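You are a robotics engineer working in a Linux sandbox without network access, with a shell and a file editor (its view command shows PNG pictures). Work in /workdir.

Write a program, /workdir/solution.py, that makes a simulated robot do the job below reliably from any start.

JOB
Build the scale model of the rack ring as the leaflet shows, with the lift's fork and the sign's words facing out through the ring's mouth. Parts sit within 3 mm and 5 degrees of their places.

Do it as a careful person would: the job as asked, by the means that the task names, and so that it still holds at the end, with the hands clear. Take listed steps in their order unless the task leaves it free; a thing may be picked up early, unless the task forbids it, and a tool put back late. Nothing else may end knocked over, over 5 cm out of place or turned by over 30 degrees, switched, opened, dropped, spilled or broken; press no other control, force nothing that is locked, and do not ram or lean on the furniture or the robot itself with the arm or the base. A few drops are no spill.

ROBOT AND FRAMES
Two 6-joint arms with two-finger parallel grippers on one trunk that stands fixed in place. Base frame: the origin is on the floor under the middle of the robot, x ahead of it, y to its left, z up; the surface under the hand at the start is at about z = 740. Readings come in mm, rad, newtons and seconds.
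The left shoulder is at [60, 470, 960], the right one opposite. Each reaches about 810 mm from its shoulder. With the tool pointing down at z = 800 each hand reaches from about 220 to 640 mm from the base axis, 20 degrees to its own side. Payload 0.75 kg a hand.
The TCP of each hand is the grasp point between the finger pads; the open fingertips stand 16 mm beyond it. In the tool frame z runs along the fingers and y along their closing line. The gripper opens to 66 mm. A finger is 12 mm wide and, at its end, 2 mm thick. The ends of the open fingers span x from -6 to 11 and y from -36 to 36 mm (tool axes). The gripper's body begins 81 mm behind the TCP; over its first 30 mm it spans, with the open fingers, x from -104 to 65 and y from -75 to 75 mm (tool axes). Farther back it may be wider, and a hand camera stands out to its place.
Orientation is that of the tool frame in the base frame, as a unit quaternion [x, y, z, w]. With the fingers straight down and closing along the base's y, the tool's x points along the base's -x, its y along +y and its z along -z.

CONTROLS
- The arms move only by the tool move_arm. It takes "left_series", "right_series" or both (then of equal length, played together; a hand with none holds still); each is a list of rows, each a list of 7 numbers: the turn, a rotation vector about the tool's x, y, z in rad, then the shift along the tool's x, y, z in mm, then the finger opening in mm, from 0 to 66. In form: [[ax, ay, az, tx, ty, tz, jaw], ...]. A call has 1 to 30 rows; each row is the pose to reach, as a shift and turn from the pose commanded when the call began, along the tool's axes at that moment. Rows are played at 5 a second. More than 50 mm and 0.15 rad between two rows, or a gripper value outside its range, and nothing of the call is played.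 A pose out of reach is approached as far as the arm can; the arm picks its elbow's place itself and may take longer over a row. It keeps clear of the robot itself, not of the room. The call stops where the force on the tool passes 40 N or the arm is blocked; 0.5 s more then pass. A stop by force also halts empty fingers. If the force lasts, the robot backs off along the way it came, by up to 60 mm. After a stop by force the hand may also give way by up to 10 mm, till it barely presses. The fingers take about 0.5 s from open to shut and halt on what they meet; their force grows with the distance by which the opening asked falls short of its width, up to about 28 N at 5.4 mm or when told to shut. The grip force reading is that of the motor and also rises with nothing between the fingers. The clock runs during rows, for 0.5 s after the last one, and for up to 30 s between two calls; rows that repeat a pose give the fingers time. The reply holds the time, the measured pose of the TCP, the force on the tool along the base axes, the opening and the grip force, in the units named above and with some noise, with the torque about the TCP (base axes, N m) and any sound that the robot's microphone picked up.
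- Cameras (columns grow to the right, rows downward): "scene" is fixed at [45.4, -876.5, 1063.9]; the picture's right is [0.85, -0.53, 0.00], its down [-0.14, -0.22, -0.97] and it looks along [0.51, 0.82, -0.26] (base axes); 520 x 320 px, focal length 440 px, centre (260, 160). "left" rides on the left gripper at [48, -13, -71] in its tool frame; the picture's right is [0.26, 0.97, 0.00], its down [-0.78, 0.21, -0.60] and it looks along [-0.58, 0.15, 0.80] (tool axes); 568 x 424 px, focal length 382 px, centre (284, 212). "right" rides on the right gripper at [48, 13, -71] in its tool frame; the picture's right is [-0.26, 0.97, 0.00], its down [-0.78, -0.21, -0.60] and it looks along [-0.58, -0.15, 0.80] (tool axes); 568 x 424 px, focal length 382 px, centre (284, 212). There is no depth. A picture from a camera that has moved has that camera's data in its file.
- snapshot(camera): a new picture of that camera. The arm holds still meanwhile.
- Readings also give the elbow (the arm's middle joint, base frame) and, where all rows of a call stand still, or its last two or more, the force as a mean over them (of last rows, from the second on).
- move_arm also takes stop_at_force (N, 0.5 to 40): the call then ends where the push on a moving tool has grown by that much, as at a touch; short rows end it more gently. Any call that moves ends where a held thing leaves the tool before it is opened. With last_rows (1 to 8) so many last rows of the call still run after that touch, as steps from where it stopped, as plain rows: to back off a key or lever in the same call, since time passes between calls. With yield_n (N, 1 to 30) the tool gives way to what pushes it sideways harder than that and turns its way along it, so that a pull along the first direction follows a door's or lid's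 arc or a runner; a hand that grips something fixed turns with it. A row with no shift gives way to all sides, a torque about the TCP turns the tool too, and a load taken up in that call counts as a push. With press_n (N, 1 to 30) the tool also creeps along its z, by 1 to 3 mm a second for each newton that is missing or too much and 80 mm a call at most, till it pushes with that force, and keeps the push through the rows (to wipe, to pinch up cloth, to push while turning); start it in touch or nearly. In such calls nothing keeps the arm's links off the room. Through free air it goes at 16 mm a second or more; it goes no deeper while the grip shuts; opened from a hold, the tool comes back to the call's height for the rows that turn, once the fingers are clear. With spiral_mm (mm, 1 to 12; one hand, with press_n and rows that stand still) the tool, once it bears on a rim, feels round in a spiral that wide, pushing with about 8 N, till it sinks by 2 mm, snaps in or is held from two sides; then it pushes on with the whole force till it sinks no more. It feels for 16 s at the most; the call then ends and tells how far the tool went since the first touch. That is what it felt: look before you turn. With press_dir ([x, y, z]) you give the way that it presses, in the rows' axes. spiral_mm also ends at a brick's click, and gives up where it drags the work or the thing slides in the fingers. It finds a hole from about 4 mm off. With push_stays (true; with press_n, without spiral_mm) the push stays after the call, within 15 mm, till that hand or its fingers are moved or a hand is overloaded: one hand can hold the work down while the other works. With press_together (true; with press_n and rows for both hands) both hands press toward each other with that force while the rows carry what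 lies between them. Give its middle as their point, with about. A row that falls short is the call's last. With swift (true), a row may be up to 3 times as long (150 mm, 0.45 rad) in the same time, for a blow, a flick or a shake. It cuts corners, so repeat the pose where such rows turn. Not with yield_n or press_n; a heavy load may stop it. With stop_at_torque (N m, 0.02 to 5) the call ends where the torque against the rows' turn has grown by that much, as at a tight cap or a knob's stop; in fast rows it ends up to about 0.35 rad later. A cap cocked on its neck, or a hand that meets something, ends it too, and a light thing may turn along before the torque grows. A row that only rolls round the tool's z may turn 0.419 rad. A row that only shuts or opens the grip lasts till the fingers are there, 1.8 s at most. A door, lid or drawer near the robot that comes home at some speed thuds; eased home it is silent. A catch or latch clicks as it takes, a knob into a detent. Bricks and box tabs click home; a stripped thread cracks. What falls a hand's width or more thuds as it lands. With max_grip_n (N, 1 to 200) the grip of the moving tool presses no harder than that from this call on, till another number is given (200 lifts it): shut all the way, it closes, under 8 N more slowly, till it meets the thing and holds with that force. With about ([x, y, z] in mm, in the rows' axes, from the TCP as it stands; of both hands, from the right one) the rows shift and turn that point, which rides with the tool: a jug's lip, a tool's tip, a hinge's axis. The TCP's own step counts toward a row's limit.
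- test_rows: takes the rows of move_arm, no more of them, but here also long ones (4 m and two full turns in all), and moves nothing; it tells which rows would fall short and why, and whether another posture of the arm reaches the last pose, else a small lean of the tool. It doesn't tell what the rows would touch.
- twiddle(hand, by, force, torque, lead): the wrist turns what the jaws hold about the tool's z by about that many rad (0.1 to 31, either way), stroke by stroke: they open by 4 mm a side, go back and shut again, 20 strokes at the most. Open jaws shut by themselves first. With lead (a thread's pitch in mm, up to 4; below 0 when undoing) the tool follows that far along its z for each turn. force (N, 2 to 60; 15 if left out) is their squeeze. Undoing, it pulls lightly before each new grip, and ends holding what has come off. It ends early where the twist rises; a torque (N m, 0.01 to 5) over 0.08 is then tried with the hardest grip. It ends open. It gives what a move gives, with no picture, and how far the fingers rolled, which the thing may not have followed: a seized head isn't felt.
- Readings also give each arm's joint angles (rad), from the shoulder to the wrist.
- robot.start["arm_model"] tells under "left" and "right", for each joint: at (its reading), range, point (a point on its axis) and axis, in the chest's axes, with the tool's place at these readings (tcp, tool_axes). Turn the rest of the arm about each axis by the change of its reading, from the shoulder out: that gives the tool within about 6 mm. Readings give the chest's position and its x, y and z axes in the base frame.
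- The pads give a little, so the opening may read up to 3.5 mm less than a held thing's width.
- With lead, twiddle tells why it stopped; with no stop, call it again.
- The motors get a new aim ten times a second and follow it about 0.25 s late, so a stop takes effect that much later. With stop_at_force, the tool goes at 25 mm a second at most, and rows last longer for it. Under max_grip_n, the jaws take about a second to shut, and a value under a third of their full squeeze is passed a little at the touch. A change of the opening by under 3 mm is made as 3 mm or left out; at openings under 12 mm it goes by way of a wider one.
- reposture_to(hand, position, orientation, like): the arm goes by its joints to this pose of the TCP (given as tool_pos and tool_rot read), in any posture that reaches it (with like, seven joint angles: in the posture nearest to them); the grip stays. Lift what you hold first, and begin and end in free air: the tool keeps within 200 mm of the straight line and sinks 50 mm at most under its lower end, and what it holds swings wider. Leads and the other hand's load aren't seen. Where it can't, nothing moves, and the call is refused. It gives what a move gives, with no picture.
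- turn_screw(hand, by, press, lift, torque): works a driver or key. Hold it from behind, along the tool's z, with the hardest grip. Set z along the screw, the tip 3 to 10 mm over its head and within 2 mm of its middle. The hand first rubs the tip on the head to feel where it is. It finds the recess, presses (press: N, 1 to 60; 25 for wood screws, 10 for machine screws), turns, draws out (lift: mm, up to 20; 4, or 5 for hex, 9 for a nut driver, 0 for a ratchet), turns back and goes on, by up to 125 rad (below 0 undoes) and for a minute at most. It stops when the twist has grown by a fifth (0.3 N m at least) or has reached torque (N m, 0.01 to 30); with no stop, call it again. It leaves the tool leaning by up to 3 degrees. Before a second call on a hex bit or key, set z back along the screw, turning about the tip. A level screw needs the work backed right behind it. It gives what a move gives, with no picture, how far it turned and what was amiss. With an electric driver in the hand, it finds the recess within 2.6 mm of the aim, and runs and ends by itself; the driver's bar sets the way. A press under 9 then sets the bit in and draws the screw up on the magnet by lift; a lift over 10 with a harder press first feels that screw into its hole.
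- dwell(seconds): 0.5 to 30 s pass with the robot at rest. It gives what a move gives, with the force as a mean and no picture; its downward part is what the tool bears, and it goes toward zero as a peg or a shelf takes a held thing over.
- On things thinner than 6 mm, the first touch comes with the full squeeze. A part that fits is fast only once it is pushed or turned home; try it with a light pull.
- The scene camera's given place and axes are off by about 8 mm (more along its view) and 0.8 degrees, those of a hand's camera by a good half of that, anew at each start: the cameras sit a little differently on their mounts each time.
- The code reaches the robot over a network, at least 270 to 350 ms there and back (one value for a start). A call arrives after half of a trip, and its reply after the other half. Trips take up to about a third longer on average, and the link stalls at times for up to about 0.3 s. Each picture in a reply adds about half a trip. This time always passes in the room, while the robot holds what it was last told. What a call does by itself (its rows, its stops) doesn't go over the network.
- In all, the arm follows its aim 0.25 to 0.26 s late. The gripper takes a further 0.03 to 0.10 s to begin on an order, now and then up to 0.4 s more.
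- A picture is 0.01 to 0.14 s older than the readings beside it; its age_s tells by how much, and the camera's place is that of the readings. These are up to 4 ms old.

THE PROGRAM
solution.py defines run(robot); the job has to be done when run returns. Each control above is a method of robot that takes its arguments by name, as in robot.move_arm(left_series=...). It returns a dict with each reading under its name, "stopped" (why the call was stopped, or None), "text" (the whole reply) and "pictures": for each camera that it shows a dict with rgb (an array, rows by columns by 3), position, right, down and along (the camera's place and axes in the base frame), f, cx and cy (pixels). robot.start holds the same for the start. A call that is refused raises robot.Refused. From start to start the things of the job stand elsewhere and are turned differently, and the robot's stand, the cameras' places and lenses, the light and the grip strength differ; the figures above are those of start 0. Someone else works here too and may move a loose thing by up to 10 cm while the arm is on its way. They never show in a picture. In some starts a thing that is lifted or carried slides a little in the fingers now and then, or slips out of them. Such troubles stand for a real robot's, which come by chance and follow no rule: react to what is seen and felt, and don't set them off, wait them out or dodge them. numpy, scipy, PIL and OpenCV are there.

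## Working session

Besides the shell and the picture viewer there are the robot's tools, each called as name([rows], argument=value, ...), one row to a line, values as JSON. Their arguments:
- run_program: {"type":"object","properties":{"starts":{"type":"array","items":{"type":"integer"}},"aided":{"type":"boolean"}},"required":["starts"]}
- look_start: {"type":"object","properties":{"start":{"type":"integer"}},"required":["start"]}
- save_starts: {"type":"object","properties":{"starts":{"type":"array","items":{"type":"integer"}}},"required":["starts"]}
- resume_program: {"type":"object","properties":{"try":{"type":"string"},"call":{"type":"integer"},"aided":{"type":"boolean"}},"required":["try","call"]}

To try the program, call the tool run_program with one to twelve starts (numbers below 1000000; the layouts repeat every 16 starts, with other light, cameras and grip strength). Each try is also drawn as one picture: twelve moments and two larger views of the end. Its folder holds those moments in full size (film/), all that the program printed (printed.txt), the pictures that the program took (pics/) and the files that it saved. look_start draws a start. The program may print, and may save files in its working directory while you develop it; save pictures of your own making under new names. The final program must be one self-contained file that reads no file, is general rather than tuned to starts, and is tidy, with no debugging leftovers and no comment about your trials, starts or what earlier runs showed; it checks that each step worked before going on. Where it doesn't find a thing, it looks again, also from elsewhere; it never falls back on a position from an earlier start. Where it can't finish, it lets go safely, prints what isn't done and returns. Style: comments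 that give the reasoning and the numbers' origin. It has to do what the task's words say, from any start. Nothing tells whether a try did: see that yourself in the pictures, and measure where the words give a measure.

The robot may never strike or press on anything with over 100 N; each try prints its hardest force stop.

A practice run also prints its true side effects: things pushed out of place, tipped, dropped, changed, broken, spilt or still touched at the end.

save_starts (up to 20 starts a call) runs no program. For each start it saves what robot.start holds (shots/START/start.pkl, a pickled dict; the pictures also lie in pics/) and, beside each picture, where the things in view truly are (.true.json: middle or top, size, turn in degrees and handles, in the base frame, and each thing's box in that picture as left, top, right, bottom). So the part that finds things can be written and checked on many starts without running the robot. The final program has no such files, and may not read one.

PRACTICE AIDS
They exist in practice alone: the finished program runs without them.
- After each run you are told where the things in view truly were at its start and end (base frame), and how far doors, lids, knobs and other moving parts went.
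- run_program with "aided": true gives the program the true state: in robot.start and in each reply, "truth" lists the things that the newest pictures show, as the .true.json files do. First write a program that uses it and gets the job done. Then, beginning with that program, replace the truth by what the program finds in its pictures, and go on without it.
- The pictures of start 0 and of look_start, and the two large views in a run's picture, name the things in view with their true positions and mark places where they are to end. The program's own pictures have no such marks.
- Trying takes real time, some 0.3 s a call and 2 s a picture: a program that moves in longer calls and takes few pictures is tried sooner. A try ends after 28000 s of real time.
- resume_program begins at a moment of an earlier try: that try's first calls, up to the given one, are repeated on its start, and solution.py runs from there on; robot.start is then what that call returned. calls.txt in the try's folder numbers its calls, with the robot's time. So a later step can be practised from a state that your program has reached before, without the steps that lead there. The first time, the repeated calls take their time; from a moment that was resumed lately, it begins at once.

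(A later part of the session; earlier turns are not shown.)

```bash
cd /workdir && cat src/k_plan.py src/l_build.py; cat tools/x_log.py tools/mk.sh tools/rep.py
```

```text
# ======================================================================================
# Choosing an arm and a grasp, and a spot to change them where no grasp serves from start to finish
# ======================================================================================

LIFT = 45.0
DETOUR = 5.0  # setting a part down and taking it anew costs as much as so much awkwardness


def way_down(part, T, seated):
    """The poses that a part passes through on its way down to T, or up from it."""
    offsets = np.vstack([part.entry if seated else Z * LIFT, np.zeros(3)])
    return T[..., None, :, :] @ shift(offsets)


def hand_postures(arm, way, grasps):
    """Postures by stage and grasp: along a part's way down, and with the empty hand backing off from it."""
    tools = way[..., None, :, :] @ grasps
    backed = tools[..., -1:, :, :, :] @ shift(np.outer([0.3, 0.6, 1], -BACK_OFF * Z))[:, None]
    return inverse(arm.side, np.concatenate([tools, backed], -4))


def stretch(Q):
    """Per grasp, the awkwardness of coming near the joints' limits."""
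    free = slack(Q).min(-2)
    return np.where(free > -0.02, ((0.25 - free).clip(0) / 0.2) ** 2 + 300 * (0.02 - free).clip(0), np.inf)


class Planner(Lookout):
    def awkwardness(self, part, T, seated, grasps, widths, wanted=None):
        """Per arm and grasp, the cost of holding a part at T; infinite where it can't be done."""
        on_board = seated or T[2, 3] > TABLE + DECK - 3
        near = [thing for thing in self.obstacles(part) if not (on_board and thing is self.board)]
        way, costs = way_down(part, T, seated), []
        if seated and any(gaps_to(thing.shape, thing.T, carry(way, part.dots), 0).min() < 3 for thing in near if thing.seat is None):
            return np.full((2, len(grasps)), np.inf)
        for k, arm in enumerate(self.arms):
            Q = hand_postures(arm, way, grasps)
            cost = stretch(Q) + (0 if wanted is None else np.where(np.isfinite(wanted[k]), 0, np.inf))
            for width in np.unique(widths):
                some = np.flatnonzero(np.isfinite(cost) & (widths == width))
                if len(some):
                    postures = Q[:, some].reshape(-1, 6)
                    room, low = (clearance(arm.side, postures, width + SPARE, things, table=table).reshape(len(Q), -1).min(0)
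                                 for things, table in ((near, False), ([self.board], True)))
                    cost[some] += np.where((room > 2.5) & (low > 0.8), ((12 - room).clip(0) / 6) ** 2, np.inf)
            costs.append(cost)
        return np.array(costs)

    def spots(self, part):
        """Free places to stand a part on: the table, or the board between its pegs."""
        rows = grid(np.arange(*TABLE_AREA[:2], 20), np.arange(*TABLE_AREA[2:], 20), np.arange(0, 360 / part.turns, 15) * DEG)
        rows = rows[self.rng.random(len(rows)) < np.where(norm(rows[:, :2] - self.board.T[:2, 3]) < 150, 1, 0.12)]
        T = pose(spin(2, rows[:, 2]), at_height(rows[:, :2], TABLE))
        foot = part.dots[part.dots[:, 2] < 5][::2]
        on_board = np.abs(carry(inv(self.board.T) @ T, 0.6 * foot)[..., :2]).max((1, 2)) < 135
        on_table = (carry(T, foot)[..., :2] @ self.table_top[:, :2].T + self.table_top[:, 2]).max((1, 2)) < 0
        on_table &= gaps_to(self.board.shape, self.board.T, carry(T, foot), 0) > 15
        studs = carry(self.board.T, at_height(np.vstack([PEGS, square(8)]), 1.5))
        on_board &= part.shape.distance(carry(inv(T), studs)).min(1) > 9
        T[on_board, 2, 3] += DECK
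        T = T[on_board | on_table]
        for thing in self.obstacles(part, self.board):
            T = T[gaps_to(thing.shape, thing.T, carry(T, part.dots[::2]), 0) > 12]
        return T

    def plan(self, part):
        """The next move toward the part's place: its cost, the arm, the grasp and its width, and where it leads.

        That is a spot or, in the part's own frame, the one of its alike turns that is to lie on its seat."""
        move = self.plan_among(part, part.drawbacks < ASKEW)
        return move if move.cost < ASKEW else self.plan_among(part, part.drawbacks < np.inf)

    def plan_among(self, part, allowed):
        grasps, widths, drawbacks = part.grasps[allowed], part.widths[allowed], part.drawbacks[allowed]
        holder = self.holder_of(part)
        if holder:
            grasps, widths, drawbacks = np.r_[[inv(holder.hold)], grasps], np.r_[holder.span, widths], np.r_[0, drawbacks]
            first = np.full((2, len(grasps)), np.inf)
            first[self.arms.index(holder), 0] = 0
        else:
            first = drawbacks + self.awkwardness(part, part.T, part.seat is not None, grasps, widths)
        seat, turns = self.board.T @ seat_of(part.place), part.alike()
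        ends = np.array([self.awkwardness(part, seat @ inv(alike), True, grasps, widths) for alike in turns])
        ends[..., drawbacks >= ASKEW] += ASKEW  # such a hold may yet twist, so it is better changed before fine work
        way, k, g = np.unravel_index((first + ends).argmin(), ends.shape)
        best = Move((first + ends).min(), part, self.arms[k], grasps[g], widths[g], None, turns[way])
        toll = DETOUR * (1 if part.steady else 6)
        if best.cost > toll + 1:
            last = drawbacks + ends.min(0) + toll
            last[:, :bool(holder)] = np.inf
            best = min([best, *self.detours(part, self.spots(part), grasps, widths, first, last)], key=lambda move: move.cost)
        return best

    def detours(self, part, spots, grasps, widths, first, last):
        """Moves to the spots where one of the first grasps can hand over to one of the last."""
        hope = np.zeros(len(spots))
        for costs in (first, last):
            cheapest = np.full(len(spots), np.inf)
            for arm, cost in zip(self.arms, costs):
                some = np.argsort(cost)[:min(24, np.isfinite(cost).sum())]
                for g in some:
                    Q = hand_postures(arm, way_down(part, spots, False), grasps[g:g + 1])
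                    cheapest = np.minimum(cheapest, cost[g] + stretch(Q)[:, 0])
            spots, hope = spots[np.isfinite(cheapest)], (hope + cheapest)[np.isfinite(cheapest)]
        best = np.inf
        for s in np.argsort(hope + self.rng.uniform(0, 1, len(hope)))[:150]:
            if hope[s] < best - 0.5:
                here = self.awkwardness(part, spots[s], False, grasps, widths, np.minimum(first, last))
                k, g = np.unravel_index((first + here).argmin(), first.shape)
                cost = (first + here).min() + (last + here).min()
                best = min(best, cost)
                yield Move(cost, part, self.arms[k], grasps[g], widths[g], spots[s], None)

    def clearing(self, part):
        """Where a loose part is in this one's way, the move that stands it elsewhere on the table."""
        loose = [thing for thing in self.obstacles(part) if isinstance(thing, Part) and thing.seat is None and thing.steady]
        for other in loose:
            T, other.T = other.T, None
            move = self.plan(part)
            other.T = T
            if np.isfinite(move.cost):
                poses = np.array([part.T, self.board.T @ seat_of(part.place) if move.spot is None else move.spot])
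                taken = np.vstack([carry(poses, part.dots).reshape(-1, 3), carry(poses[0] @ move.grasp, np.outer(range(-400, 0, 20), Z))])
                spots = self.spots(other)
                spots = spots[(spots[:, 2, 3] == TABLE) & (cKDTree(taken[:, :2]).query(spots[:, :2, 3])[0] > 170)]
                first = other.drawbacks + self.awkwardness(other, T, False, other.grasps, other.widths)
                yield from self.detours(other, spots, other.grasps, other.widths, first, np.tile(other.drawbacks, (2, 1)))


Move = collections.namedtuple("Move", "cost part arm grasp width spot alike")


# ======================================================================================
# Taking parts and putting them in their places
# ======================================================================================

TOUCH = 4.5  # mm of commanded descent without progress that show contact; about 5 N on the soft arm


class Builder(Planner):
    def __init__(self, robot):
        super().__init__(robot)
        self.filled = {"board": self.board}  # place: the part that has been seen to sit there

    def make_room(self, arm, poses):
        """Park the other arm if it is near these tool poses."""
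        other = self.other(arm)
        if clearance(arm.side, arm.solve(poses), OPEN, [], other=self.balls(other), table=False).min() < MARGIN:
            self.park(other)

    def approach(self, arm, T, pace):
        """Glide to a tool pose, the last of the way in slides, which make up for what friction left."""
        arm.glide(shift(3 * Z) @ T, pace)
        for _ in range(4):
            miss = T[:3, 3] - arm.tool()[:3, 3]
            if norm(miss) < 0.9:
                break
            arm.slide([*miss[:2], min(miss[2], 0)])

    # ---- Taking

    def pick(self, move):
        part, arm, width = move.part, move.arm, move.width
        expected, seated = part.T, part.seat is not None
        back = move.grasp @ shift(-BACK_OFF * Z)
        self.make_room(arm, np.r_[way_down(part, part.T, seated) @ move.grasp, [part.T @ back]])
        self.travel(arm, arm.solve(part.T @ back), width + SPARE)
        if self.measure([self.look(arm)], {part: RELEASED if seated else standing(part)}, arm):
            part.T = part.seat = None
            raise Trouble(f"the {part.name} isn't where it was")
        grasp = part.T @ move.grasp
        if span(grasp, expected @ move.grasp) > 25:
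            raise Trouble(f"the {part.name} has moved")
        arm.glide(grasp @ shift(-22 * Z), 14)
        self.approach(arm, grasp, 8)
        arm.grip([width + 6, width, width - 6, 0, 0])
        if not width - 12 < arm.width < width + 4:
            self.let_go(arm, width)
            raise Trouble(f"the fingers didn't close on the {part.name}")
        # The fingers have centred it.
        arm.hold = shift(-Y * (inv(arm.tool()) @ grasp)[1, 3]) @ inv(arm.tool()) @ part.T
        arm.load, arm.span, part.seat = part, width, None
        for T in way_down(part, arm.tool() @ arm.hold, seated)[-2::-1]:
            arm.glide(T @ inv(arm.hold), 9)
        self.check_hold(arm)

    def check_hold(self, arm):
        part = arm.load
        if self.measure([self.look(arm)], {part: GRIPPED}, arm):
            arm.load = part.T = None
            raise Trouble(f"the {part.name} has left the hand")

    def let_go(self, arm, width):
        arm.load = None
        arm.grip([max(width - 3, 3), width + 3, width + SPARE, width + SPARE])
        arm.glide(arm.tool() @ shift(-BACK_OFF * Z), 12)

    # ---- Putting

    def target(self, part, frames, height):
        """The pose, so far above its seat, in which a part's two tips are in line with what they go into.

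        frames: per tip, the seat as that tip's partner truly stands."""
        depth = min(height, part.sink)
        tips = np.array([carry(T, tip + depth * Z) for T, tip in zip(frames, part.tips)]) + (height - depth) * Z
        up = self.board.T[:3, 2]
        across = unit(np.cross(up, tips[1] - tips[0]))
        R = np.c_[np.cross(across, up), across, up]
        return pose(R, tips.mean(0) - R @ part.tips.mean(0))

    def frames(self, place):
        return [self.filled[name].T @ inv(seat_of(name)) @ seat_of(place) for name in (STEPS[place] * 2)[:2]]

    def post_observer(self, arm, poses, doubts):
        """Bring the other hand's camera to where it will best show the held part against its partner."""
        part, observer = arm.load, self.other(arm)
        way = arm.solve(np.r_[poses @ inv(arm.hold), [poses[-1] @ inv(arm.hold) @ shift(-BACK_OFF * Z)]])
        Q = self.viewpoints(observer, carry(poses[-2], part.tips.mean(0)), (140, 300), (10, 60), self.balls(arm, way), most=30)
        errors = []
        for q in Q:
            views = [View(self.arms, a, a.lens) for a in (arm, observer)]
            for view in views:
                view.reads = {arm: arm.reading_at(way[-3]), observer: observer.reading_at(q)}
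            errors.append(self.foreseen_error(part, views, doubts))
        return self.look_from(observer, Q, 12 * np.array(errors))

    def foreseen_error(self, part, views, doubts):
        """How far (mm) such views would leave the part's tips in doubt against its partners."""
        scene = Scene(self, doubts)
        sights = scene.sights(views, doubts)
        index = free_vars(sights)
        H = block_diag(*(var.info for var in index))
        for s in sights:
            J, w = s.equations(index, 1.0, 0.6)
            H += J.T @ (w[:, None] * J)
        chain = scene.chain(part, views[0])
        tips, axes = np.repeat(carry(product(chain), part.tips), 3, 0), np.tile(np.diag([1, 1, 0.5]), (2, 1))
        L = leverage(chain, tips, axes, index) - leverage(scene.chains[self.filled[STEPS[part.place][0]]], tips, axes, index)
        return np.sqrt(np.trace(L @ np.linalg.solve(H, L.T)) / 2)

    def inspect(self, arm, doubts, watched):
        amiss = self.measure([self.look(a) for a in [arm] + [self.other(arm)] * watched], doubts, arm)
        if amiss:
            raise Trouble("not as expected: " + ", ".join(thing.name for thing in amiss))

    def lower(self, arm, target, sink, play):
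        """Feel the held part down its line, target(height), till it bears. Returns the height at which it does.

        The nearer the rim, the truer it has to be in line before it goes on."""
        part, owed, wound = arm.load, 0.0, np.zeros(2)

        def standing_at():
            tips = carry(part.T, part.tips.mean(0))
            above = tips[2] - carry(target(0), part.tips.mean(0))[2]
            return above, (carry(target(above), part.tips.mean(0)) - tips)[:2]

        height, miss = standing_at()
        for _ in range(70):
            if height > sink - 1.5:
                in_line = norm(miss) < 0.5 * play + 0.25 * max(height - sink - 1.5, 0)
                step, aside = np.clip(height - sink - 1.5, 1.5, 6) * in_line, 0.8 * miss
            else:  # its partner guides it now, so a small miss is one of the estimate
                step, aside = np.clip(height, 1.5, 5), unit(miss) * max(norm(miss) - 0.5, 0) * (norm(wound) < 4)
            arm.slide([*aside, -step])
            before, (height, miss) = (height, miss), standing_at()
            wound = (wound + aside - before[1] + miss) * (height < sink - 1.5)
            owed = 0 if before[0] - height > max(0.5 * step, 0.7) else owed + step - before[0] + height
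            if owed > (TOUCH if height < sink + 2.5 else 3 * TOUCH) or height < -3:
                break
        return height

    def set_down(self, arm, spot):
        part = arm.load
        poses = way_down(part, spot, False)
        self.make_room(arm, poses @ inv(arm.hold))
        self.travel(arm, arm.solve(poses[0] @ inv(arm.hold)))
        self.check_hold(arm)
        arm.glide(shift(8 * Z) @ spot @ inv(arm.hold), 10)
        self.lower(arm, lambda height: shift(height * Z) @ spot, 0, 8)
        part.floor, part.T = spot[2, 3], flat(*part.T[:2, 3], spot[2, 3], yaw_of(part.T))
        self.let_go(arm, arm.span)
        if self.measure([self.look(arm)], {part: standing(part)}, arm):
            part.T = None

    def insert(self, arm, alike):
        part, place = arm.load, arm.load.place
        arm.hold = arm.hold @ alike
        doubts = {self.board: SURVEYED, **{self.filled[name]: SEATED for name in STEPS[place] if name != "board"}, part: GRIPPED}
        poses = way_down(part, self.board.T @ seat_of(place), True)
        self.make_room(arm, poses @ inv(arm.hold))
        self.travel(arm, arm.solve(poses[0] @ inv(arm.hold)))
        self.check_hold(arm)
        watched = bool(self.post_observer(arm, poses, doubts))
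        self.inspect(arm, doubts, watched)

        def target(height):
            return self.target(part, self.frames(place), height)

        for offset in part.entry[1:]:
            arm.glide(target(offset[2] + 2) @ shift(*offset[:2], 0) @ inv(arm.hold), 8)
        for attempt in range(4):
            for k in range(4):
                self.inspect(arm, doubts, watched)
                goal = target(part.entry[-1, 2] + 1 - 0.5 * k)
                off = gap(goal, part.T)
                if norm(off[:2]) < 1 * DEG and abs(off[2]) < min(1 * DEG, 0.4 * part.play / part.tips[1, 0]):
                    break
                arm.glide(goal @ inv(arm.hold), 4)
            self.lower(arm, target, part.sink, part.play)
            self.inspect(arm, doubts, watched)
            if (carry(part.T, part.tips) - carry(target(0), part.tips))[:, 2].max() < 2:
                break
            arm.glide(target(part.entry[-1, 2] + 8) @ inv(arm.hold), 6)
            arm.glide(target(part.entry[-1, 2] + 2) @ inv(arm.hold), 4)
        else:
            raise Trouble(f"the {part.name} wouldn't go in")
        part.seat = inv(self.board.T) @ part.T
        self.let_go(arm, arm.span)
        self.inspect(arm, {**doubts, part: RELEASED}, watched)

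    def sits(self, part):
        """Whether a part is in its place, with a margin for the error of measuring against the task's 3 mm and 5 degrees."""
        if part.seat is None:
            return False
        off = gap(part.seat @ shift(part.shape.centre), seat_of(part.place) @ shift(part.shape.centre))
        return norm(off[3:]) < 2.2 and norm(off[:3]) < 3.5 * DEG

    # ---- The job

    def choose(self, place):
        """The next move for a place; the plain sections are alike, so it takes the one that is easiest to bring."""
        parts = [part for part in self.things.values() if isinstance(part, Part)]
        if not any(part.place == place for part in parts):
            name = "plain" if place in ("right", "back", "left") else place
            moves = []
            for part in [part for part in parts if part.place is None and part.name.startswith(name)]:
                part.place = place
                moves.append(self.plan(part))
                part.place = None
            min(moves, key=lambda move: move.cost).part.place = place
        part = next(part for part in parts if part.place == place)
        move = self.plan(part)
        if move.cost == np.inf and not self.holder_of(part):
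            move = min([move, *self.clearing(part)], key=lambda move: move.cost)
        if move.cost == np.inf:
            raise Trouble(f"no grasp brings the {part.name} to its place")
        return move

    def fill(self, place):
        for _ in range(8):
            try:
                self.find_lost()
                move = self.choose(place)
                if not self.holder_of(move.part):
                    self.pick(move)
                    move = self.plan(move.part) if move.part.place == place else move
                if move.spot is not None:
                    self.set_down(move.arm, move.spot)
                    continue
                self.insert(move.arm, move.alike)
                if self.sits(move.part):
                    self.filled[place] = move.part
                    return
            except Trouble as trouble:
                print(f"{place}: {trouble}")
        raise Trouble(f"the place '{place}' couldn't be filled")

    def find_lost(self):
        lost, views = [thing for thing in self.things.values() if thing.T is None], []
        for _ in range(3):
            if lost:
                self.sweep(views, TABLE_AREA, 4)
                self.search(lost, views)
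                lost = [thing for thing in lost if thing.T is None]
        if lost:
            raise Trouble("not found: " + ", ".join(thing.name for thing in lost))


def run(robot):
    builder = Builder(robot)
    try:
        builder.survey()
        for place in STEPS:
            builder.fill(place)
    except Trouble as trouble:
        print(f"Gave up: {trouble}. Not done: {', '.join(place for place in STEPS if place not in builder.filled)}.")
    for arm in builder.arms:
        builder.park(arm)


# ---- development harness (not part of the final program)
import pickle, time, traceback
np.set_printoptions(precision=2, suppress=True, linewidth=220)
_LOG = []; _CTX = dict(clock=0, calls=0, snaps=0, n=0, truth=[], force=0, text='')
_U = np.r_[[1 / DEG] * 3, 1, 1, 1]
def log(*a):
    with open('log.txt', 'a') as f: print(f"[{_CTX['calls']} {_CTX['clock']:.0f}s]", *a, file=f)
def state_of(b):
    return dict(things={n: (t.T, t.seat, getattr(t, 'place', None), t.floor) for n, t in b.things.items()},
                arms={a.side: {k: (v.name if k == 'load' and v else v) for k, v in vars(a).items() if k not in ('robot', 'lens')} for a in b.arms},
                filled={k: v.name for k, v in b.filled.items()}, table_top=getattr(b, 'table_top', None), unseen=len(b.unseen))
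def restore(b, st):
    for n, (T, seat, place, floor) in st['things'].items():
        t = b.things[n]; t.T, t.seat, t.floor = T, seat, floor
        if isinstance(t, Part): t.place = place
    for a in b.arms:
        vars(a).update(st['arms'][a.side]); a.load = a.load and b.things[a.load]
    b.filled = {k: b.things[v] for k, v in st['filled'].items()}; b.table_top = st['table_top']
    if not st['unseen']: b.unseen = []
class Tap:
    def __init__(self, robot): self.r, self.start, self.Refused = robot, robot.start, robot.Refused
    def __getattr__(self, name):
        def call(**k):
            r = getattr(self.r, name)(**k)
            _CTX['calls'] += 1; _CTX['clock'] = r.get('clock', _CTX['clock']); _CTX['reply'] = r
            if name == 'snapshot': _CTX['snaps'] += 1; _CTX['truth'] = r.get('truth', [])
            if r.get('stopped'): log('STOPPED', name, r['text'][:600])
            else:
                extra = [l for l in r['text'].split('\n') if any(w in l.lower() for w in ('sound', 'thud', 'click', 'heard', 'crack'))]
                if extra: log('HEARD', extra)
            return r
        return call
def wrap(cls, name, before=None, after=None):
    f = getattr(cls, name)
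    def g(self, *a, **k):
        c = before(self, *a, **k) if before else None
        r = f(self, *a, **k)
        if after: after(self, r, c, *a, **k)
        return r
    setattr(cls, name, g)
def _look(self, view, c, arm): view.index = _CTX['snaps']
wrap(Lookout, 'look', after=_look)
def pack(views): return [(v.arm.side, v.index, {a.side: r for a, r in v.reads.items()}, {a.side: w for a, w in v.widths.items()}) for v in views]
def _m0(self, views, doubts, worker, *a, **k):
    _CTX['n'] += 1
    pickle.dump(dict(state=state_of(self), views=pack(views), doubts={t.name: d for t, d in doubts.items()}, worker=worker.side, truth=_CTX['truth']), open(f"m_{_CTX['n']:03d}.pkl", 'wb'))
    return {t: t.T for t in doubts}
def _m1(self, amiss, old, views, doubts, worker, *a, **k):
    sc = Scene(self, doubts, worker); ss = sc.sights(views, doubts); out = []
    for t in doubts:
        sup = ' '.join('%d/%.2f' % support([s for s in ss if s.thing is t and s.view is v]) for v in views)
        out.append(f"{t.name[:8]} {sup} {gap(t.T, old[t]) * _U if t.T is not None and old[t] is not None else None}")
    log(f"m{_CTX['n']}", 'AMISS ' + str([t.name for t in amiss]) if amiss else '', ' | '.join(out))
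wrap(Lookout, 'measure', _m0, _m1)
def _s0(self, by): return self.tool()
def _s1(self, r, T, by):
    d = gap(self.tool(), T) * _U
    log('   slide', np.array(by), '->', d[3:], 'F', _CTX['reply'][self.side + '_contact_force'], 'z %.1f' % (self.load.T[2, 3] if self.load else self.tool()[2, 3]))
wrap(Arm, 'slide', _s0, _s1)
wrap(Arm, 'glide', after=lambda self, r, c, T, pace, **k: log('  glide miss', gap(self.tool(), T) * _U))
wrap(Arm, 'grip', _s0 and (lambda self, j: self.tool()), lambda self, r, T, j: log('  grip', np.array(j), 'width', self.width, 'force', _CTX['reply'][self.side + '_finger_force'], 'moved', gap(self.tool(), T) * _U))
wrap(Bench, 'travel', after=lambda self, r, c, arm, goal, *a, **k: log('  travel', arm.side, 'to', arm.tool()[:3, 3], 'miss', gap(arm.tool(), forward(arm.side, goal)) * _U, 'width', arm.width))
wrap(Builder, 'pick', lambda self, m: log('PICK', m.part.name, m.arm.side, 'cost %.1f' % m.cost, 'lean %.0f' % np.degrees(np.arccos(-m.grasp[2, 2])), 'at', m.part.T[:3, 3], 'spot', None if m.spot is None else m.spot[:3, 3]))
wrap(Builder, 'lower', after=lambda self, h, c, *a, **k: log('  lowered to', h))
wrap(Builder, 'insert', lambda self, arm, *a: log('INSERT', arm.load.name, arm.load.place))
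wrap(Builder, 'set_down', lambda self, arm, spot: log('SET DOWN', arm.load.name, spot[:3, 3]))
wrap(Builder, 'sits', after=lambda self, r, c, p: log('SITS', p.name, r, None if p.seat is None else gap(p.seat, seat_of(p.place)) * _U))
def _f0(self, place):
    log('======== FILL', place); pickle.dump(state_of(self), open(f"cp_{_CTX['calls']}_{place}.pkl", 'wb'))
wrap(Builder, 'fill', _f0)
def _sv(self, r, c):
    for t in self.things.values(): log('  found', t.name, t.T[:3, 3], '%.0f' % (yaw_of(t.T) / DEG))
wrap(Lookout, 'survey', after=_sv)
_print = print
def print(*a, **k):
    if 'file' not in k: log('PRINT', *a)
    _print(*a, **k)
_run = run
RESUME = None
def run(robot):
    t0 = time.time()
    pickle.dump({k: v for k, v in robot.start.items()}, open('start.pkl', 'wb'))
    try:
        if RESUME:
            st = pickle.load(open(RESUME, 'rb')); start = robot.start
            tap = Tap(robot); tap.start = pickle.load(open(RESUME.rsplit('/', 1)[0] + '/start.pkl', 'rb'))
            pickle.dump(tap.start, open('start.pkl', 'wb'))
            Lookout.survey = lambda self: restore(self, st)
            fill = Builder.fill
            Builder.fill = lambda self, place: None if place in st['filled'] else fill(self, place)
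            _run(tap)
        else:
            _run(Tap(robot))
    except Exception:
        print(traceback.format_exc())
    log('END real %.0f s' % (time.time() - t0), _CTX['snaps'], 'pictures')
#!/bin/bash
# builds solution.py from the sources, plus any extra files given
cd /workdir; cat src/*.py "$@" > solution.py; python -c "import ast;ast.parse(open('/workdir/solution.py').read())"
# offline replay of a logged measure call
exec(open('/workdir/tools/dev.py').read())
import json
_h=open('/workdir/tools/x_log.py').read(); exec(_h[_h.index('def state_of'):_h.index('class Tap')])
_U=np.r_[[1/DEG]*3,1,1,1]
class _R: pass
_B={}
def bench(run):
    if run not in _B:
        r=_R(); r.start=load(f'/workdir/runs/{run}/start.pkl'); _B[run]=Builder(r)
    return _B[run]
def picture(run,index):
    fs=sorted((f for f in glob.glob(f'/workdir/runs/{run}/pics/*.png') if not os.path.basename(f).startswith('000_')),key=lambda f:int(os.path.basename(f).split('_')[0]))
    f=fs[index-1]; j=json.load(open(f[:-3]+'json')); j['rgb']=cv2.imread(f)[...,::-1]
    return Picture(j)
def unpack(run,b,packed):
    arms={a.side:a for a in b.arms}; views=[]
    for side,index,reads,widths in packed:
        v=View(b.arms,arms[side],picture(run,index))
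        v.reads={a:(a.read if np.array_equal(a.read,reads[s]) else reads[s]) for s,a in arms.items()}; v.widths={a:widths[s] for s,a in arms.items()}; views.append(v)
    return views
def replay(run,n):
    m=load(f'/workdir/runs/{run}/m_{n:03d}.pkl'); b=bench(run); restore(b,m['state'])
    doubts={b.things[k]:(SEATED if v==SEATED else v) for k,v in m['doubts'].items()}
    return b,unpack(run,b,m['views']),doubts,next(a for a in b.arms if a.side==m['worker'])
def show(run,ns,scale=1.5,cols=2,name='view/a.png'):
    ims=[]
    for n in ns:
        b,views,doubts,w=replay(run,n); got={}
        keep=Scene.keep; sup=support
        init=Scene.__init__
        def spy(self,*a,**k): init(self,*a,**k); got['scene']=self
        Scene.__init__=spy
        amiss=b.measure(views,doubts,w); Scene.__init__=init
        ss=got['scene'].sights(views,doubts)
        for v in views:
            own=[s for s in ss if s.view is v]
            im=draw(own,scale) if own else cv2.resize(v.picture.rgb,None,fx=scale,fy=scale)
            cv2.putText(im,f'm{n} {v.arm.side} '+str([t.name for t in amiss]),(5,18),0,0.6,(255,255,0),2); ims.append(im)
    sheet(ims,cols,name)
if __name__=='__main__' and len(sys.argv)>2 and sys.argv[0].endswith('rep.py'): show(sys.argv[1],list(map(int,sys.argv[2:])))
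```

```bash
cd /workdir && ls runs | tail -20 && cat runs/016_start4/log.txt | cut -c1-220 | head -150
```

```text
013_start0
013_start2
013_start3
013_start5
014_start0
014_start5
014_start7
014_start9
015_start1
015_start10
015_start13
015_start15
015_start2
015_start4
015_start5
015_start8
016_start13
016_start4
016_start6
016_start9
[3 9s]   travel right to [ 330.79 -399.44 1011.02] miss [ 0.05 -0.2  -0.3   0.79  0.06  1.02] width 66.0
[4 11s]   travel left to [ 258.02  -10.62 1014.39] miss [-0.11 -0.25  0.16 -0.52 -1.    0.62] width 66.0
[6 17s]   travel left to [301.06  -4.89 949.79] miss [ 0.14 -0.05  0.11 -0.04  1.44 -1.59] width 66.0
[9 30s]   travel left to [295.94 -57.44 947.86] miss [ 0.13 -0.01 -0.17 -0.79 -1.02  0.31] width 66.0
[11 34s]   travel left to [ 276.75 -159.16  944.92] miss [-0.06 -0.09  0.11 -0.87  0.86  1.54] width 66.0
[13 39s]   travel left to [465.05  15.36 933.17] miss [ 0.09  0.21  0.42  1.16  1.69 -3.4 ] width 66.0
[15 44s]   travel left to [326.41 -15.98 942.18] miss [-0.04  0.05 -0.3  -0.5  -0.49  1.08] width 66.0
[18 56s]   travel left to [375.01 -85.46 940.02] miss [-0.31  0.18  0.34  1.17  0.16  0.76] width 66.0
[20 63s]   travel left to [ 328.89  399.08 1011.23] miss [-0.12 -0.28  0.14 -1.11 -0.42  1.23] width 66.0
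[21 66s]   travel right to [374.33 -52.65 929.48] miss [-0.26  0.22  0.31 -1.43 -0.49  0.44] width 66.0
[23 73s]   travel right to [ 264.66 -129.74  942.48] miss [-0.02  0.07  0.05  0.17 -0.14 -1.21] width 66.0
[26 85s]   travel right to [ 338.43 -146.51  950.59] miss [ 0.21  0.06  0.04 -0.32 -1.28 -0.08] width 66.0
[28 90s]   travel right to [430.74 -88.08 931.55] miss [-0.18 -0.07 -0.04  0.42 -0.95 -0.43] width 66.0
[30 94s]   travel right to [301.89 -52.97 972.04] miss [ 0.07 -0.03  0.26  0.3   0.67  0.82] width 66.0
[32 98s]   travel right to [ 399.92 -141.    989.55] miss [ 0.11 -0.04  0.22 -0.78  0.19 -0.44] width 66.0
[35 111s]   travel right to [336.73  63.43 947.83] miss [ 0.28 -0.01 -0.13 -1.08 -0.09  0.48] width 66.0
[37 116s]   travel right to [ 520.28   -8.02 1042.43] miss [-0.08  0.44  0.06  0.19 -0.42 -3.31] width 66.0
[39 121s]   travel left to [484.23 176.11 956.27] miss [ 0.03  0.02 -0.12  0.32 -0.5   0.32] width 66.0
[41 126s]   travel left to [ 330.1   399.98 1010.38] miss [ 0.08 -0.14 -0.13  0.1   0.48  0.38] width 66.0
[42 132s]   travel right to [ 516.98 -513.07 1045.23] miss [ 0.05  0.02  0.04 -0.3   0.62 -0.39] width 66.0
[44 136s]   travel right to [ 384.88 -393.72 1022.77] miss [ 0.47 -0.37  0.11  1.22  0.62  0.64] width 66.0
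[46 140s]   travel right to [ 538.83 -307.18  961.93] miss [-0.01  0.3  -0.   -0.06  0.51 -1.71] width 66.0
[48 144s]   travel right to [ 286.33 -379.11 1072.38] miss [ 0.17 -0.35  0.09 -0.32  0.1   0.99] width 66.0
[50 150s]   travel right to [ 210.06  134.02 1073.12] miss [ 0.36 -0.28  0.3  -0.69  2.42  0.23] width 66.0
[53 159s]   travel right to [ 331.02 -399.49 1011.33] miss [ 0.3  -0.3  -0.02  1.02  0.01  1.33] width 66.0
[54 162s]   travel left to [ 514.99  399.74 1057.12] miss [ 0.03  0.06 -0.06  0.01  0.67 -0.83] width 66.0
[56 166s]   travel left to [ 487.45  403.07 1046.6 ] miss [ 0.   -0.04 -0.1   0.24  0.63 -0.24] width 66.0
[58 170s]   travel left to [ 480.08  555.69 1034.38] miss [ 0.08  0.39 -0.35  0.17  0.32 -2.59] width 66.0
[60 176s]   travel left to [ 527.66  464.9  1021.77] miss [-0.11  0.12 -0.08  0.2  -0.36 -0.15] width 66.0
[62 180s]   travel left to [427.89 240.53 966.07] miss [-0.17 -0.08 -0.04  0.39 -1.4  -1.24] width 66.0
[63 180s]   found board [429.72 -90.24 740.  ] -84
[63 180s]   found leaflet [ 744.31 -147.42  740.01] -94
[63 180s]   found holder [ 454.6  -329.51  739.74] -89
[63 180s]   found pedestal [ 270.82 -333.01  739.38] 11
[63 180s]   found mast [ 455.79 -329.51  744.79] -90
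[63 180s]   found fork [ 579.04 -369.16  739.43] 43
[63 180s]   found bin [ 300.68 -401.37  740.04] 170
[63 180s]   found red-footed rack section [569.57 295.36 740.49] -19
[63 180s]   found green-footed rack section [ 572.59 -483.43  740.14] -31
[63 180s]   found plain rack section 1 [404.41 160.96 740.33] -95
[63 180s]   found plain rack section 2 [556.94 130.87 740.23] -19
[63 180s]   found plain rack section 3 [286.13 316.52 741.21] 29
[63 180s]   found tie beam [ 452.87 -521.04  739.85] 111
[63 180s]   found sign [ 516.96 -328.71  744.17] 90
[63 180s] ======== FILL pedestal
[63 180s] PICK pedestal right cost 0.0 lean 8 at [ 270.82 -333.01  739.38] spot None
[64 202s]   travel right to [ 268.89 -329.25  821.05] miss [-0.41  0.27  0.02 -1.07 -1.26 -1.84] width 41.9
[65 202s] m1  pedestal 157/0.86 [ 0.01 -0.23 -0.37  0.22 -0.09  0.85]
[66 204s]   glide miss [-0.23  0.28  0.29 -1.33 -0.11 -1.02]
[67 205s]   glide miss [-0.22  0.35  0.39 -0.79 -1.1  -0.91]
[68 206s]    slide [ 0.79  1.1  -2.09] -> [-0.85 -0.67 -2.69] F [-0.6, 0.6, 1.1] z 768.6
[69 207s]    slide [1.63 1.77 0.  ] -> [-0.22 -0.78 -1.4 ] F [-1.9, -0.8, 2.1] z 767.2
[70 208s]    slide [1.85 2.55 0.  ] -> [ 1.43  1.01 -0.55] F [-2.5, -2.4, 2.4] z 766.7
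[71 209s]    slide [0.42 1.54 0.  ] -> [0.53 0.21 0.36] F [-1.7, -2.5, 0.8] z 767.0
[72 212s]   grip [36 30 24  0  0] width 28.5 force 31.7 moved [ 0.    0.12  0.24 -0.03  0.23 -0.08]
[73 214s]   glide miss [-0.2  -0.1  -0.11 -0.26 -1.1   0.84]
[74 214s] m2  pedestal 199/0.76 [-0.1   0.37 -0.13 -0.27  0.27  0.44]
[74 214s] INSERT pedestal pedestal
[76 225s]   travel right to [427.81 -87.04 813.62] miss [ 0.05 -0.06  0.38 -1.53 -0.23  0.34] width 28.5
[77 225s] m3  pedestal 199/0.74 [ 0.3  -0.07 -0.02 -0.   -0.22  0.31]
[78 225s] m4  board 132/0.87 [-0.11  0.14  0.1  -0.03 -0.66  0.2 ] | pedestal 199/0.73 [-0.12 -0.01 -0.01  0.01 -0.   -0.06]
[79 228s]   glide miss [ 0.14 -0.27  0.43  1.14  2.09  0.32]
[80 228s] m5  board 103/0.87 [ 0.01 -0.14 -0.15 -0.02  0.16  0.3 ] | pedestal 199/0.74 [ 0.07 -0.   -0.05  0.01  0.05 -0.06]
[81 229s]    slide [-1.1  -1.64 -0.  ] -> [0.91 1.08 0.14] F [0.3, 0.9, 0.8] z 765.6
[82 230s]    slide [-1.9 -2.6 -0. ] -> [-2.71 -2.35 -4.62] F [3.5, 4.0, -0.4] z 761.0
[83 231s]    slide [ 0.42 -0.69 -0.  ] -> [ 0.27 -1.21 -0.52] F [3.2, 2.9, -1.0] z 760.5
[84 232s]    slide [ 0.22  0.29 -1.5 ] -> [ 0.19 -0.27 -0.08] F [1.2, 2.4, -1.0] z 760.4
[85 233s]    slide [ 0.07  0.52 -0.  ] -> [0. 0. 0.] F [1.4, 2.2, -0.3] z 760.4
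[86 234s]    slide [ 0.07  0.52 -0.  ] -> [ 0.09  0.02 -0.09] F [-0.9, -0.3, 0.1] z 760.3
[87 235s]    slide [-0.01  0.49 -0.  ] -> [0.08 0.   0.08] F [-0.4, 0.0, -0.4] z 760.4
[88 236s]    slide [-0.08  0.49 -0.  ] -> [0.08 0.   0.08] F [-0.3, -0.8, -0.4] z 760.5
[89 237s]    slide [-0.14  0.48 -0.  ] -> [-0.28 -0.21  0.06] F [-3.8, -2.7, -0.7] z 760.5
[90 238s]    slide [ 0.11  0.68 -0.  ] -> [0.16 0.16 0.32] F [-4.7, -4.2, 0.1] z 760.8
[91 240s]    slide [-0.02  0.54 -0.  ] -> [0.16 0.08 0.25] F [-3.8, -4.4, -0.8] z 761.1
[92 240s]    slide [-0.16  0.47 -0.  ] -> [0.43 0.44 0.5 ] F [-4.5, -4.6, 0.9] z 761.6
[93 242s]    slide [-0.53  0.1  -0.  ] -> [ 0.09  0.17 -0.04] F [-1.7, -2.3, -0.2] z 761.5
[94 242s]    slide [-0.6  -0.04 -0.  ] -> [-0.01 -0.02  0.17] F [-1.6, -2.7, 0.3] z 761.7
[95 244s]    slide [-0.58 -0.02 -0.  ] -> [ 0.13  0.15 -0.05] F [0.5, 0.4, -1.1] z 761.6
[96 245s]    slide [-0.69 -0.15 -0.  ] -> [-0.08  0.08  0.  ] F [0.3, 0.2, 0.1] z 761.6
[97 246s]    slide [-0.63 -0.21 -0.  ] -> [0.78 0.62 0.21] F [2.5, 2.0, -0.3] z 761.9
[98 247s]    slide [-1.32 -0.77 -0.  ] -> [-1.74 -1.64 -2.44] F [4.2, 3.1, -1.0] z 759.4
[99 248s]    slide [ 0.15  0.63 -0.  ] -> [-0.23 -0.33 -0.41] F [1.3, 0.8, -1.0] z 759.0
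[100 249s]    slide [ 0.33  0.92 -0.  ] -> [-0.28 -0.04 -0.01] F [-0.7, -2.2, -0.3] z 759.0
[101 250s]    slide [ 0.57  0.97 -0.  ] -> [-0.03 -0.02  0.14] F [-2.8, -2.3, -1.1] z 759.2
[102 251s]    slide [ 0.6   1.02 -0.  ] -> [0.6  1.64 2.28] F [-3.3, -3.9, -0.4] z 761.4
[103 252s]    slide [ 0.08 -0.33 -1.5 ] -> [0.14 0.24 0.3 ] F [-3.5, -4.1, 0.3] z 761.7
[104 253s]    slide [-0.02 -0.53 -1.5 ] -> [0.4  0.62 0.06] F [-2.3, -1.7, 1.0] z 761.8
[104 253s]   lowered to 9.274767375463739
[105 253s] m6  board 102/0.88 [-0.02  0.07 -0.03 -0.36  0.    0.03] | pedestal 199/0.76 [ 0.01 -0.06  0.1   0.02  0.01 -0.01]
[106 254s]   glide miss [-0.13  0.24  0.13 -1.29 -1.15 -2.64]
[107 256s]   glide miss [ 0.19 -0.48  0.11  1.97  0.93  3.74]
[108 256s] m7  board 104/0.88 [-0.07 -0.02  0.03 -0.02 -0.36  0.07] | pedestal 199/0.75 [ 0.07 -0.02  0.03 -0.   -0.02  0.05]
[109 257s]    slide [-1.78 -1.07 -0.  ] -> [0.71 1.55 0.07] F [2.9, 1.8, 0.8] z 769.4
[110 258s]    slide [-2.47 -2.41 -0.  ] -> [-2.73 -3.08 -4.79] F [4.7, 4.2, -0.3] z 764.6
[111 259s]    slide [-0.17  0.17 -3.49] -> [ 0.27  0.68 -0.67] F [3.4, 2.2, -0.8] z 763.9
[112 260s]    slide [-0.45 -0.46 -2.81] -> [-0.61 -0.68 -1.99] F [2.9, 2.1, 0.6] z 761.9
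[113 261s]    slide [ 0.02  0.07 -1.5 ] -> [ 0.35  0.4  -0.19] F [3.1, 1.0, 0.7] z 761.7
[114 262s]    slide [-0.31 -0.29 -1.5 ] -> [0.1  0.39 0.05] F [1.6, 1.5, 1.1] z 761.8
[115 263s]    slide [-0.39 -0.64 -0.  ] -> [-0.42 -0.44 -0.71] F [2.1, 1.5, -0.1] z 761.1
[116 264s]    slide [-0.05 -0.27 -1.5 ] -> [ 0.04  0.15 -0.72] F [2.1, 0.5, 0.7] z 760.3
[117 265s]    slide [-0.11 -0.43 -0.  ] -> [-0.54 -0.23 -1.07] F [3.5, 1.8, 0.7] z 759.3
[118 266s]    slide [ 0.32 -0.24 -1.5 ] -> [-0.01  0.07 -0.14] F [1.3, 0.6, 1.1] z 759.1
[119 267s]    slide [ 0.29 -0.31 -0.  ] -> [-0.01 -0.03 -0.14] F [1.6, 0.4, 1.5] z 759.0
[120 268s]    slide [ 0.3  -0.28 -0.  ] -> [ 0.1   0.1  -0.25] F [1.6, 2.5, 1.1] z 758.7
[121 269s]    slide [ 0.2  -0.38 -0.  ] -> [ 0.06 -0.02 -0.06] F [2.1, 2.0, 1.6] z 758.7
[122 270s]    slide [ 0.16 -0.36 -1.5 ] -> [ 0.12 -0.01 -0.01] F [0.0, 0.2, 1.8] z 758.7
[123 271s]    slide [ 0.03 -0.37 -1.5 ] -> [ 0.08 -0.11 -0.29] F [0.0, 0.4, 1.4] z 758.4
[124 272s]    slide [-0.05 -0.3  -1.5 ] -> [ 0.16 -0.07 -1.  ] F [1.5, 1.2, 2.2] z 757.4
[125 273s]    slide [-0.   -0.   -4.75] -> [-0.05 -0.08 -4.03] F [1.9, 0.5, 3.1] z 753.3
[126 274s]    slide [-0.  -0.  -1.5] -> [-0.07  0.   -0.05] F [0.8, -0.3, 6.6] z 753.3
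[127 276s]    slide [-0.  -0.  -1.5] -> [-0.04 -0.02 -0.08] F [-0.8, -1.7, 9.1] z 753.2
[128 277s]    slide [-0.  -0.  -1.5] -> [ 0.15 -0.02  0.04] F [-2.5, -1.8, 9.9] z 753.2
[129 278s]    slide [-0.  -0.  -1.5] -> [ 0.13  0.06 -0.14] F [-2.3, -3.2, 12.6] z 753.1
[129 278s]   lowered to 0.48379806909008494
[130 278s] m8  board 99/0.87 [ 0.06  0.01 -0.01  0.28  0.38 -0.22] | pedestal 199/0.77 [-0.08 -0.02 -0.03 -0.    0.03 -0.05]
[131 280s]   grip [27. 33. 42. 42.] width 41.9 force 0.1 moved [ 0.   -0.03 -0.04  0.42 -0.25  0.16]
[132 282s]   glide miss [-0.15  0.06  0.21 -0.08  0.31 -0.33]
[133 282s] m9  board 164/0.88 [ 0.07  0.2   0.12 -0.33  0.31 -0.63] | pedestal 164/0.84 [-0.71  1.28 -0.18 -0.56  0.19 -0.72]
[133 282s] SITS pedestal True [ 0.24  0.27 -0.21  0.04 -0.19  0.57]
[133 282s] ======== FILL mast
[133 282s] PICK mast right cost 0.0 lean 0 at [ 455.79 -329.51  744.79] spot None
[134 287s]   travel right to [ 459.95 -330.06  881.91] miss [-0.17 -0.11  0.28  0.42 -0.72  1.13] width 23.9
[135 287s] m10  mast 120/0.70 [ 0.16 -0.28  1.05 -0.24  0.82 -0.17]
[136 290s]   glide miss [ 0.05  0.11  0.01  0.93 -0.2  -0.2 ]
[137 291s]   glide miss [-0.2   0.12 -0.05 -1.48 -0.14 -0.44]
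[138 292s]    slide [ 1.48  0.14 -2.56] -> [-0.44 -0.32 -4.54] F [-0.5, -0.2, 2.2] z 823.6
[139 293s]    slide [1.92 0.46 0.  ] -> [-0.5  -0.11 -1.74] F [-3.5, -2.0, 1.8] z 821.9
[140 294s]    slide [2.42 0.57 0.  ] -> [ 1.72  0.58 -1.53] F [-4.4, -2.1, 0.8] z 820.4
[141 295s]    slide [ 0.7  -0.01  0.  ] -> [0.12 0.07 0.03] F [-4.6, -1.9, 0.2] z 820.4
[142 298s]   grip [18 12  6  0  0] width 10.8 force 33.1 moved [ 0.01 -0.25  0.08  1.02  0.24 -0.01]
[143 300s]   glide miss [-0.11  0.27  0.23 -0.52 -0.29 -1.44]
[144 300s] m11  mast 143/0.72 [-0.18  0.94 -0.5   0.41 -0.42 -0.91]
[144 300s] INSERT mast mast
[145 303s]   travel right to [431.85 -89.1  885.96] miss [-0.16  0.02  0.35 -0.27  0.72  0.48] width 10.8
[146 303s] m12  mast 142/0.69 [ 0.01 -0.08  0.04  0.1   0.02 -0.04]
[147 308s]   travel left to [333.27  65.88 851.77] miss [-0.06 -0.2  -0.01  0.46 -0.78  0.62] width 66.0
[150 308s] m13  board 201/0.87 483/0.73 [ 0.06 -0.1  -0.03 -0.3  -0.4   0.05] | pedestal 105/0.84 72/0.70 [-0.33  0.03  0.21 -0.24 -0.13 -0.65] | mast 143/0.68 83/0.55 [-0.04 -0.15  0.1   0.02 -0.01  0.31]
[151 312s]   glide miss [ 0.38 -0.34  0.2  -0.46  1.14  0.98]
[153 312s] m14  board 152/0.88 467/0.71 [ 0.08 -0.02  0.01  0.51  0.83  0.63] | pedestal 112/0.79 69/0.69 [-0.15 -0.12  0.62  0.48  0.82  0.68] | mast 143/0.67 77/0.65 [-0.04  0.02  0.07 -0.03 -0.05 -0.03]
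[154 314s]    slide [ 0.38 -0.56 -4.76] -> [ 0.84 -0.07 -4.36] F [-0.2, 0.9, 0.2] z 780.3
[155 315s]    slide [-0.25 -0.5  -1.5 ] -> [-0.07 -0.95 -1.98] F [-1.1, 0.7, 1.6] z 778.3
[156 316s]    slide [ 0.    0.52 -1.5 ] -> [ 0.12 -0.07 -1.22] F [-0.3, 1.0, 1.9] z 777.1
[157 317s]    slide [-0.05  0.6  -0.  ] -> [-0.17 -0.44 -1.56] F [-1.8, -1.9, 1.8] z 775.5
[158 318s]    slide [ 0.19  0.86 -5.  ] -> [ 0.33  0.44 -5.16] F [-2.4, -1.7, 1.0] z 770.4
[159 319s]    slide [ 0.03  0.46 -5.  ] -> [ 0.78  0.88 -3.69] F [0.0, 1.0, 2.2] z 766.7
[160 320s]    slide [-0.4  -0.05 -2.3 ] -> [-0.02 -0.05 -2.06] F [1.1, -0.7, 1.0] z 764.6
[161 321s]    slide [-0.45 -0.13 -1.5 ] -> [ 0.03  0.13 -1.52] F [1.6, 0.8, 2.0] z 763.1
[162 322s]    slide [-0.54 -0.24 -1.5 ] -> [ 0.03 -0.04 -0.26] F [2.1, 1.0, 7.0] z 762.8
[163 323s]    slide [-0.61 -0.25 -1.5 ] -> [-0.07  0.    0.2 ] F [2.5, 3.1, 9.2] z 763.0
[164 324s]    slide [-0.6  -0.29 -1.5 ] -> [ 0.04 -0.   -0.15] F [3.5, 2.2, 11.9] z 762.9
```

```bash
cd /workdir && ls tools data && cat tools/dev.py && cat shots/4/*.true.json | head -c 2500
```

```text
data:
bear.pkl
cal6.pkl
mount6.pkl
mount6_left.pkl
mount6_right.pkl

tools:
base0.py
cal2.py
cal3.py
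calfit.py
chk_hand.py
crops.py
dev.py
errfit.py
expl.py
feas.py
fit_board.py
fit_finger.py
fit_rack.py
fit_rack2.py
fit_small.py
fit_small2.py
kin.py
layout.py
m_board.py
m_small.py
mk.sh
mont.py
pfit.py
rep.py
surv.py
up.py
x_cal.py
x_fric.py
x_log.py
x_servo.py
x_survey.py
import glob,pickle,sys,os
_ns=globals()
for _f in sorted(glob.glob('/workdir/src/*.py')):
    exec(compile(open(_f).read(),_f,'exec'),_ns)
np.set_printoptions(precision=2,suppress=True,linewidth=200)
def load(f): return pickle.load(open(f,'rb'))
def draw(sights,scale=2,img=None,crop=None):
    p=sights[0].picture
    im=cv2.resize(p.rgb,None,fx=scale,fy=scale,interpolation=cv2.INTER_CUBIC) if img is None else img
    for s in sights:
        s.measure(3)
        if not len(s.keep): continue
        miss,sure=s.errors(0.9)
        for uv,k,w in zip(s.uv,sure,s.weight):
            c=(0,255,0) if k>0.5 else (255,0,0)
            cv2.circle(im,tuple((((uv+0.5)*scale-0.5)*16).astype(int)),16 if scale>1.5 else 8,c,-1,cv2.LINE_AA,4)
    if crop:
        uv=np.vstack([s.uv for s in sights[:1]]); c=(uv.min(0)+uv.max(0))/2*scale if len(uv) else np.array([284,212])*scale
        im=cv2.getRectSubPix(im,(crop,crop),tuple(c))
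    return im
def sheet(ims,cols,name='view/a.png'):
    ims=list(ims)
    while len(ims)%cols: ims.append(ims[0]*0)
    cv2.imwrite('/workdir/'+name,np.vstack([np.hstack(ims[i:i+cols]) for i in range(0,len(ims),cols)])[...,::-1])
def true_pose(t): return flat(t['centre'][0],t['centre'][1],t['foot_top_z'][0],t['yaw']*DEG)cat: 'shots/4/*.true.json': No such file or directory
```

```bash
cd /workdir && cat /tmp/t18.py; cat /tmp/t12.py; cat tools/layout.py; ls shots/4 shots/4/pics; grep -n "PRINT\|HEARD\|STOPPED" runs/016_*/log.txt | cut -c1-260 | head -40
```

```text
exec(open('/workdir/tools/rep.py').read())
b,views,doubts,w=replay('016_start9',16)
f=b.things['fork']; f.T=flat(687.37,-358.88,739.5,134*DEG)
for a in b.arms: a.read=b.home(a); a.jaw=a.width=66
m=b.plan(f); print(m.cost,m.grasp)
arm=m.arm; goal=arm.solve(f.T@m.grasp@shift(-BACK_OFF*Z))
for jaw in (32,66):
    print(jaw,b.gaps(arm,goal[None],jaw,None),{t.name:clearance(arm.side,goal,jaw,[t],table=False).round(1)[0] for t in b.known()}, b.route(arm,goal,jaw) is not None)
exec(open('/workdir/tools/dev.py').read()); exec(open('/workdir/tools/layout.py').read())
import time
class R: pass
for s in map(int,sys.argv[1:]):
    r=R(); r.start=load(f'/workdir/shots/{s}/start.pkl'); b=Planner(r); layout(s,b.things); b.unseen=[]
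    if s in LEAF: b.things['leaflet'].T=flat(*LEAF[s][:2],TABLE,LEAF[s][2]*DEG)
    b.table_top=ConvexHull(np.vstack([carry(t.T,t.dots)[:,:2] for t in b.known()])).equations
    out=[]; t0=time.time()
    for place in STEPS:
        c=[t for t in b.things.values() if t.seat is None and (t.name.startswith(place) or (place in('left','back','right') and t.name.startswith('plain')))]
        for t in c: t.place=place
        ms=[(b.plan(t),t) for t in c]; m,t=min(ms,key=lambda x:x[0].cost); txt=f'{place[:4]} {m.cost:.1f}'
        for k in range(3):
            txt+=' '+m.arm.side[0].upper()+str(int(np.degrees(np.arccos(-m.grasp[2,2]))))
            if m.spot is None: break
            txt+='b' if m.spot[2,3]>745 else 't'; t.T=m.spot; m=b.plan(t)
        t.seat=seat_of(place); t.T=b.board.T@t.seat; out.append(txt)
    print(s,round(time.time()-t0),'s |',' | '.join(out),flush=True)
import json
NAMES={'model board':'board','leaflet':'leaflet','model pedestal':'pedestal','model lift mast':'mast','model lift fork':'fork','model bin':'bin','red footed rack section':'red-footed rack section','green footed rack section':'green-footed rack section','model tie beam':'tie beam','model sign':'sign'}
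def truth_of(s):
    th={}
    for f in glob.glob(f'/workdir/shots/{s}/pics/*.true.json'):
        for t in json.load(open(f))['things']: th[(t['name'],tuple(t['centre']))]=t
    return list(th.values())
def layout(s,W=None):
    W=W or make_things(); k=0
    for t in sorted(truth_of(s),key=lambda t:t['centre']):
        if t['name']=='rack section': k+=1; W[f'plain rack section {k}'].T=true_pose(t)
        else: W[NAMES[t['name']]].T=true_pose(t)
    W['holder'].T=W['mast'].T@shift(0,0,-4)
    if W['leaflet'].T is None: b=W['board'].T; W['leaflet'].T=flat(b[0,3]+275,b[1,3],TABLE,-90*DEG)
    return W
LEAF={1:(840,-40,-90),2:(880,55,-93),4:(738,-148,-93),7:(864,92,-96),8:(814,-72,-87),10:(860,-50,-90),13:(768,90,-94)}
shots/4:
pics
start.pkl

shots/4/pics:
000_left.json
000_left.png
000_left.true.json
000_right.json
000_right.png
000_right.true.json
000_scene.json
000_scene.png
000_scene.true.json
runs/016_start13/log.txt:171:[192 380s] PRINT fork: not as expected: mast
runs/016_start13/log.txt:213:[235 431s] PRINT fork: not as expected: mast
runs/016_start13/log.txt:232:[254 465s] PRINT fork: not as expected: mast
runs/016_start13/log.txt:238:[260 472s] PRINT fork: not as expected: mast
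runs/016_start13/log.txt:244:[266 478s] PRINT fork: not as expected: mast
runs/016_start13/log.txt:250:[272 486s] PRINT fork: not as expected: mast
runs/016_start13/log.txt:256:[278 492s] PRINT fork: not as expected: mast
runs/016_start13/log.txt:262:[284 500s] PRINT fork: not as expected: mast
runs/016_start13/log.txt:263:[284 500s] PRINT Gave up: the place 'fork' couldn't be filled. Not done: fork, bin, right, back, left, red, green, tie beam, sign.
runs/016_start4/log.txt:199:[214 391s] PRINT fork: not as expected: mast
runs/016_start4/log.txt:215:[229 416s] PRINT fork: not as expected: mast
runs/016_start4/log.txt:221:[235 423s] PRINT fork: not as expected: mast
runs/016_start4/log.txt:227:[241 432s] PRINT fork: not as expected: mast
runs/016_start4/log.txt:233:[247 439s] PRINT fork: not as expected: mast
runs/016_start4/log.txt:239:[253 446s] PRINT fork: not as expected: mast
runs/016_start4/log.txt:245:[259 452s] PRINT fork: not as expected: mast
runs/016_start4/log.txt:251:[265 459s] PRINT fork: not as expected: mast
runs/016_start4/log.txt:252:[265 459s] PRINT Gave up: the place 'fork' couldn't be filled. Not done: fork, bin, right, back, left, red, green, tie beam, sign.
runs/016_start6/log.txt:49:[67 208s] PRINT pedestal: the pedestal isn't where it was
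runs/016_start6/log.txt:171:[198 415s] PRINT fork: not as expected: mast
runs/016_start6/log.txt:174:[199 421s] PRINT fork: no clear way for the right arm
runs/016_start6/log.txt:176:[199 421s] PRINT fork: no clear way for the right arm
runs/016_start6/log.txt:178:[199 421s] PRINT fork: no clear way for the right arm
runs/016_start6/log.txt:180:[199 421s] PRINT fork: no clear way for the right arm
runs/016_start6/log.txt:182:[199 421s] PRINT fork: no clear way for the right arm
runs/016_start6/log.txt:184:[199 421s] PRINT fork: no clear way for the right arm
runs/016_start6/log.txt:186:[199 421s] PRINT fork: no clear way for the right arm
runs/016_start6/log.txt:187:[199 421s] PRINT Gave up: the place 'fork' couldn't be filled. Not done: fork, bin, right, back, left, red, green, tie beam, sign.
runs/016_start6/log.txt:188:[199 421s] PRINT Traceback (most recent call last):
runs/016_start9/log.txt:136:[152 326s] PRINT fork: the fingers didn't close on the fork
runs/016_start9/log.txt:140:[154 328s] PRINT fork: the fork isn't where it was
runs/016_start9/log.txt:153:[173 380s] PRINT fork: no clear way for the right arm
runs/016_start9/log.txt:155:[173 380s] PRINT fork: no clear way for the right arm
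runs/016_start9/log.txt:157:[173 380s] PRINT fork: no clear way for the right arm
runs/016_start9/log.txt:159:[173 380s] PRINT fork: no clear way for the right arm
runs/016_start9/log.txt:161:[173 380s] PRINT fork: no clear way for the right arm
runs/016_start9/log.txt:163:[173 380s] PRINT fork: no clear way for the right arm
runs/016_start9/log.txt:164:[173 380s] PRINT Gave up: the place 'fork' couldn't be filled. Not done: fork, bin, right, back, left, red, green, tie beam, sign.
```

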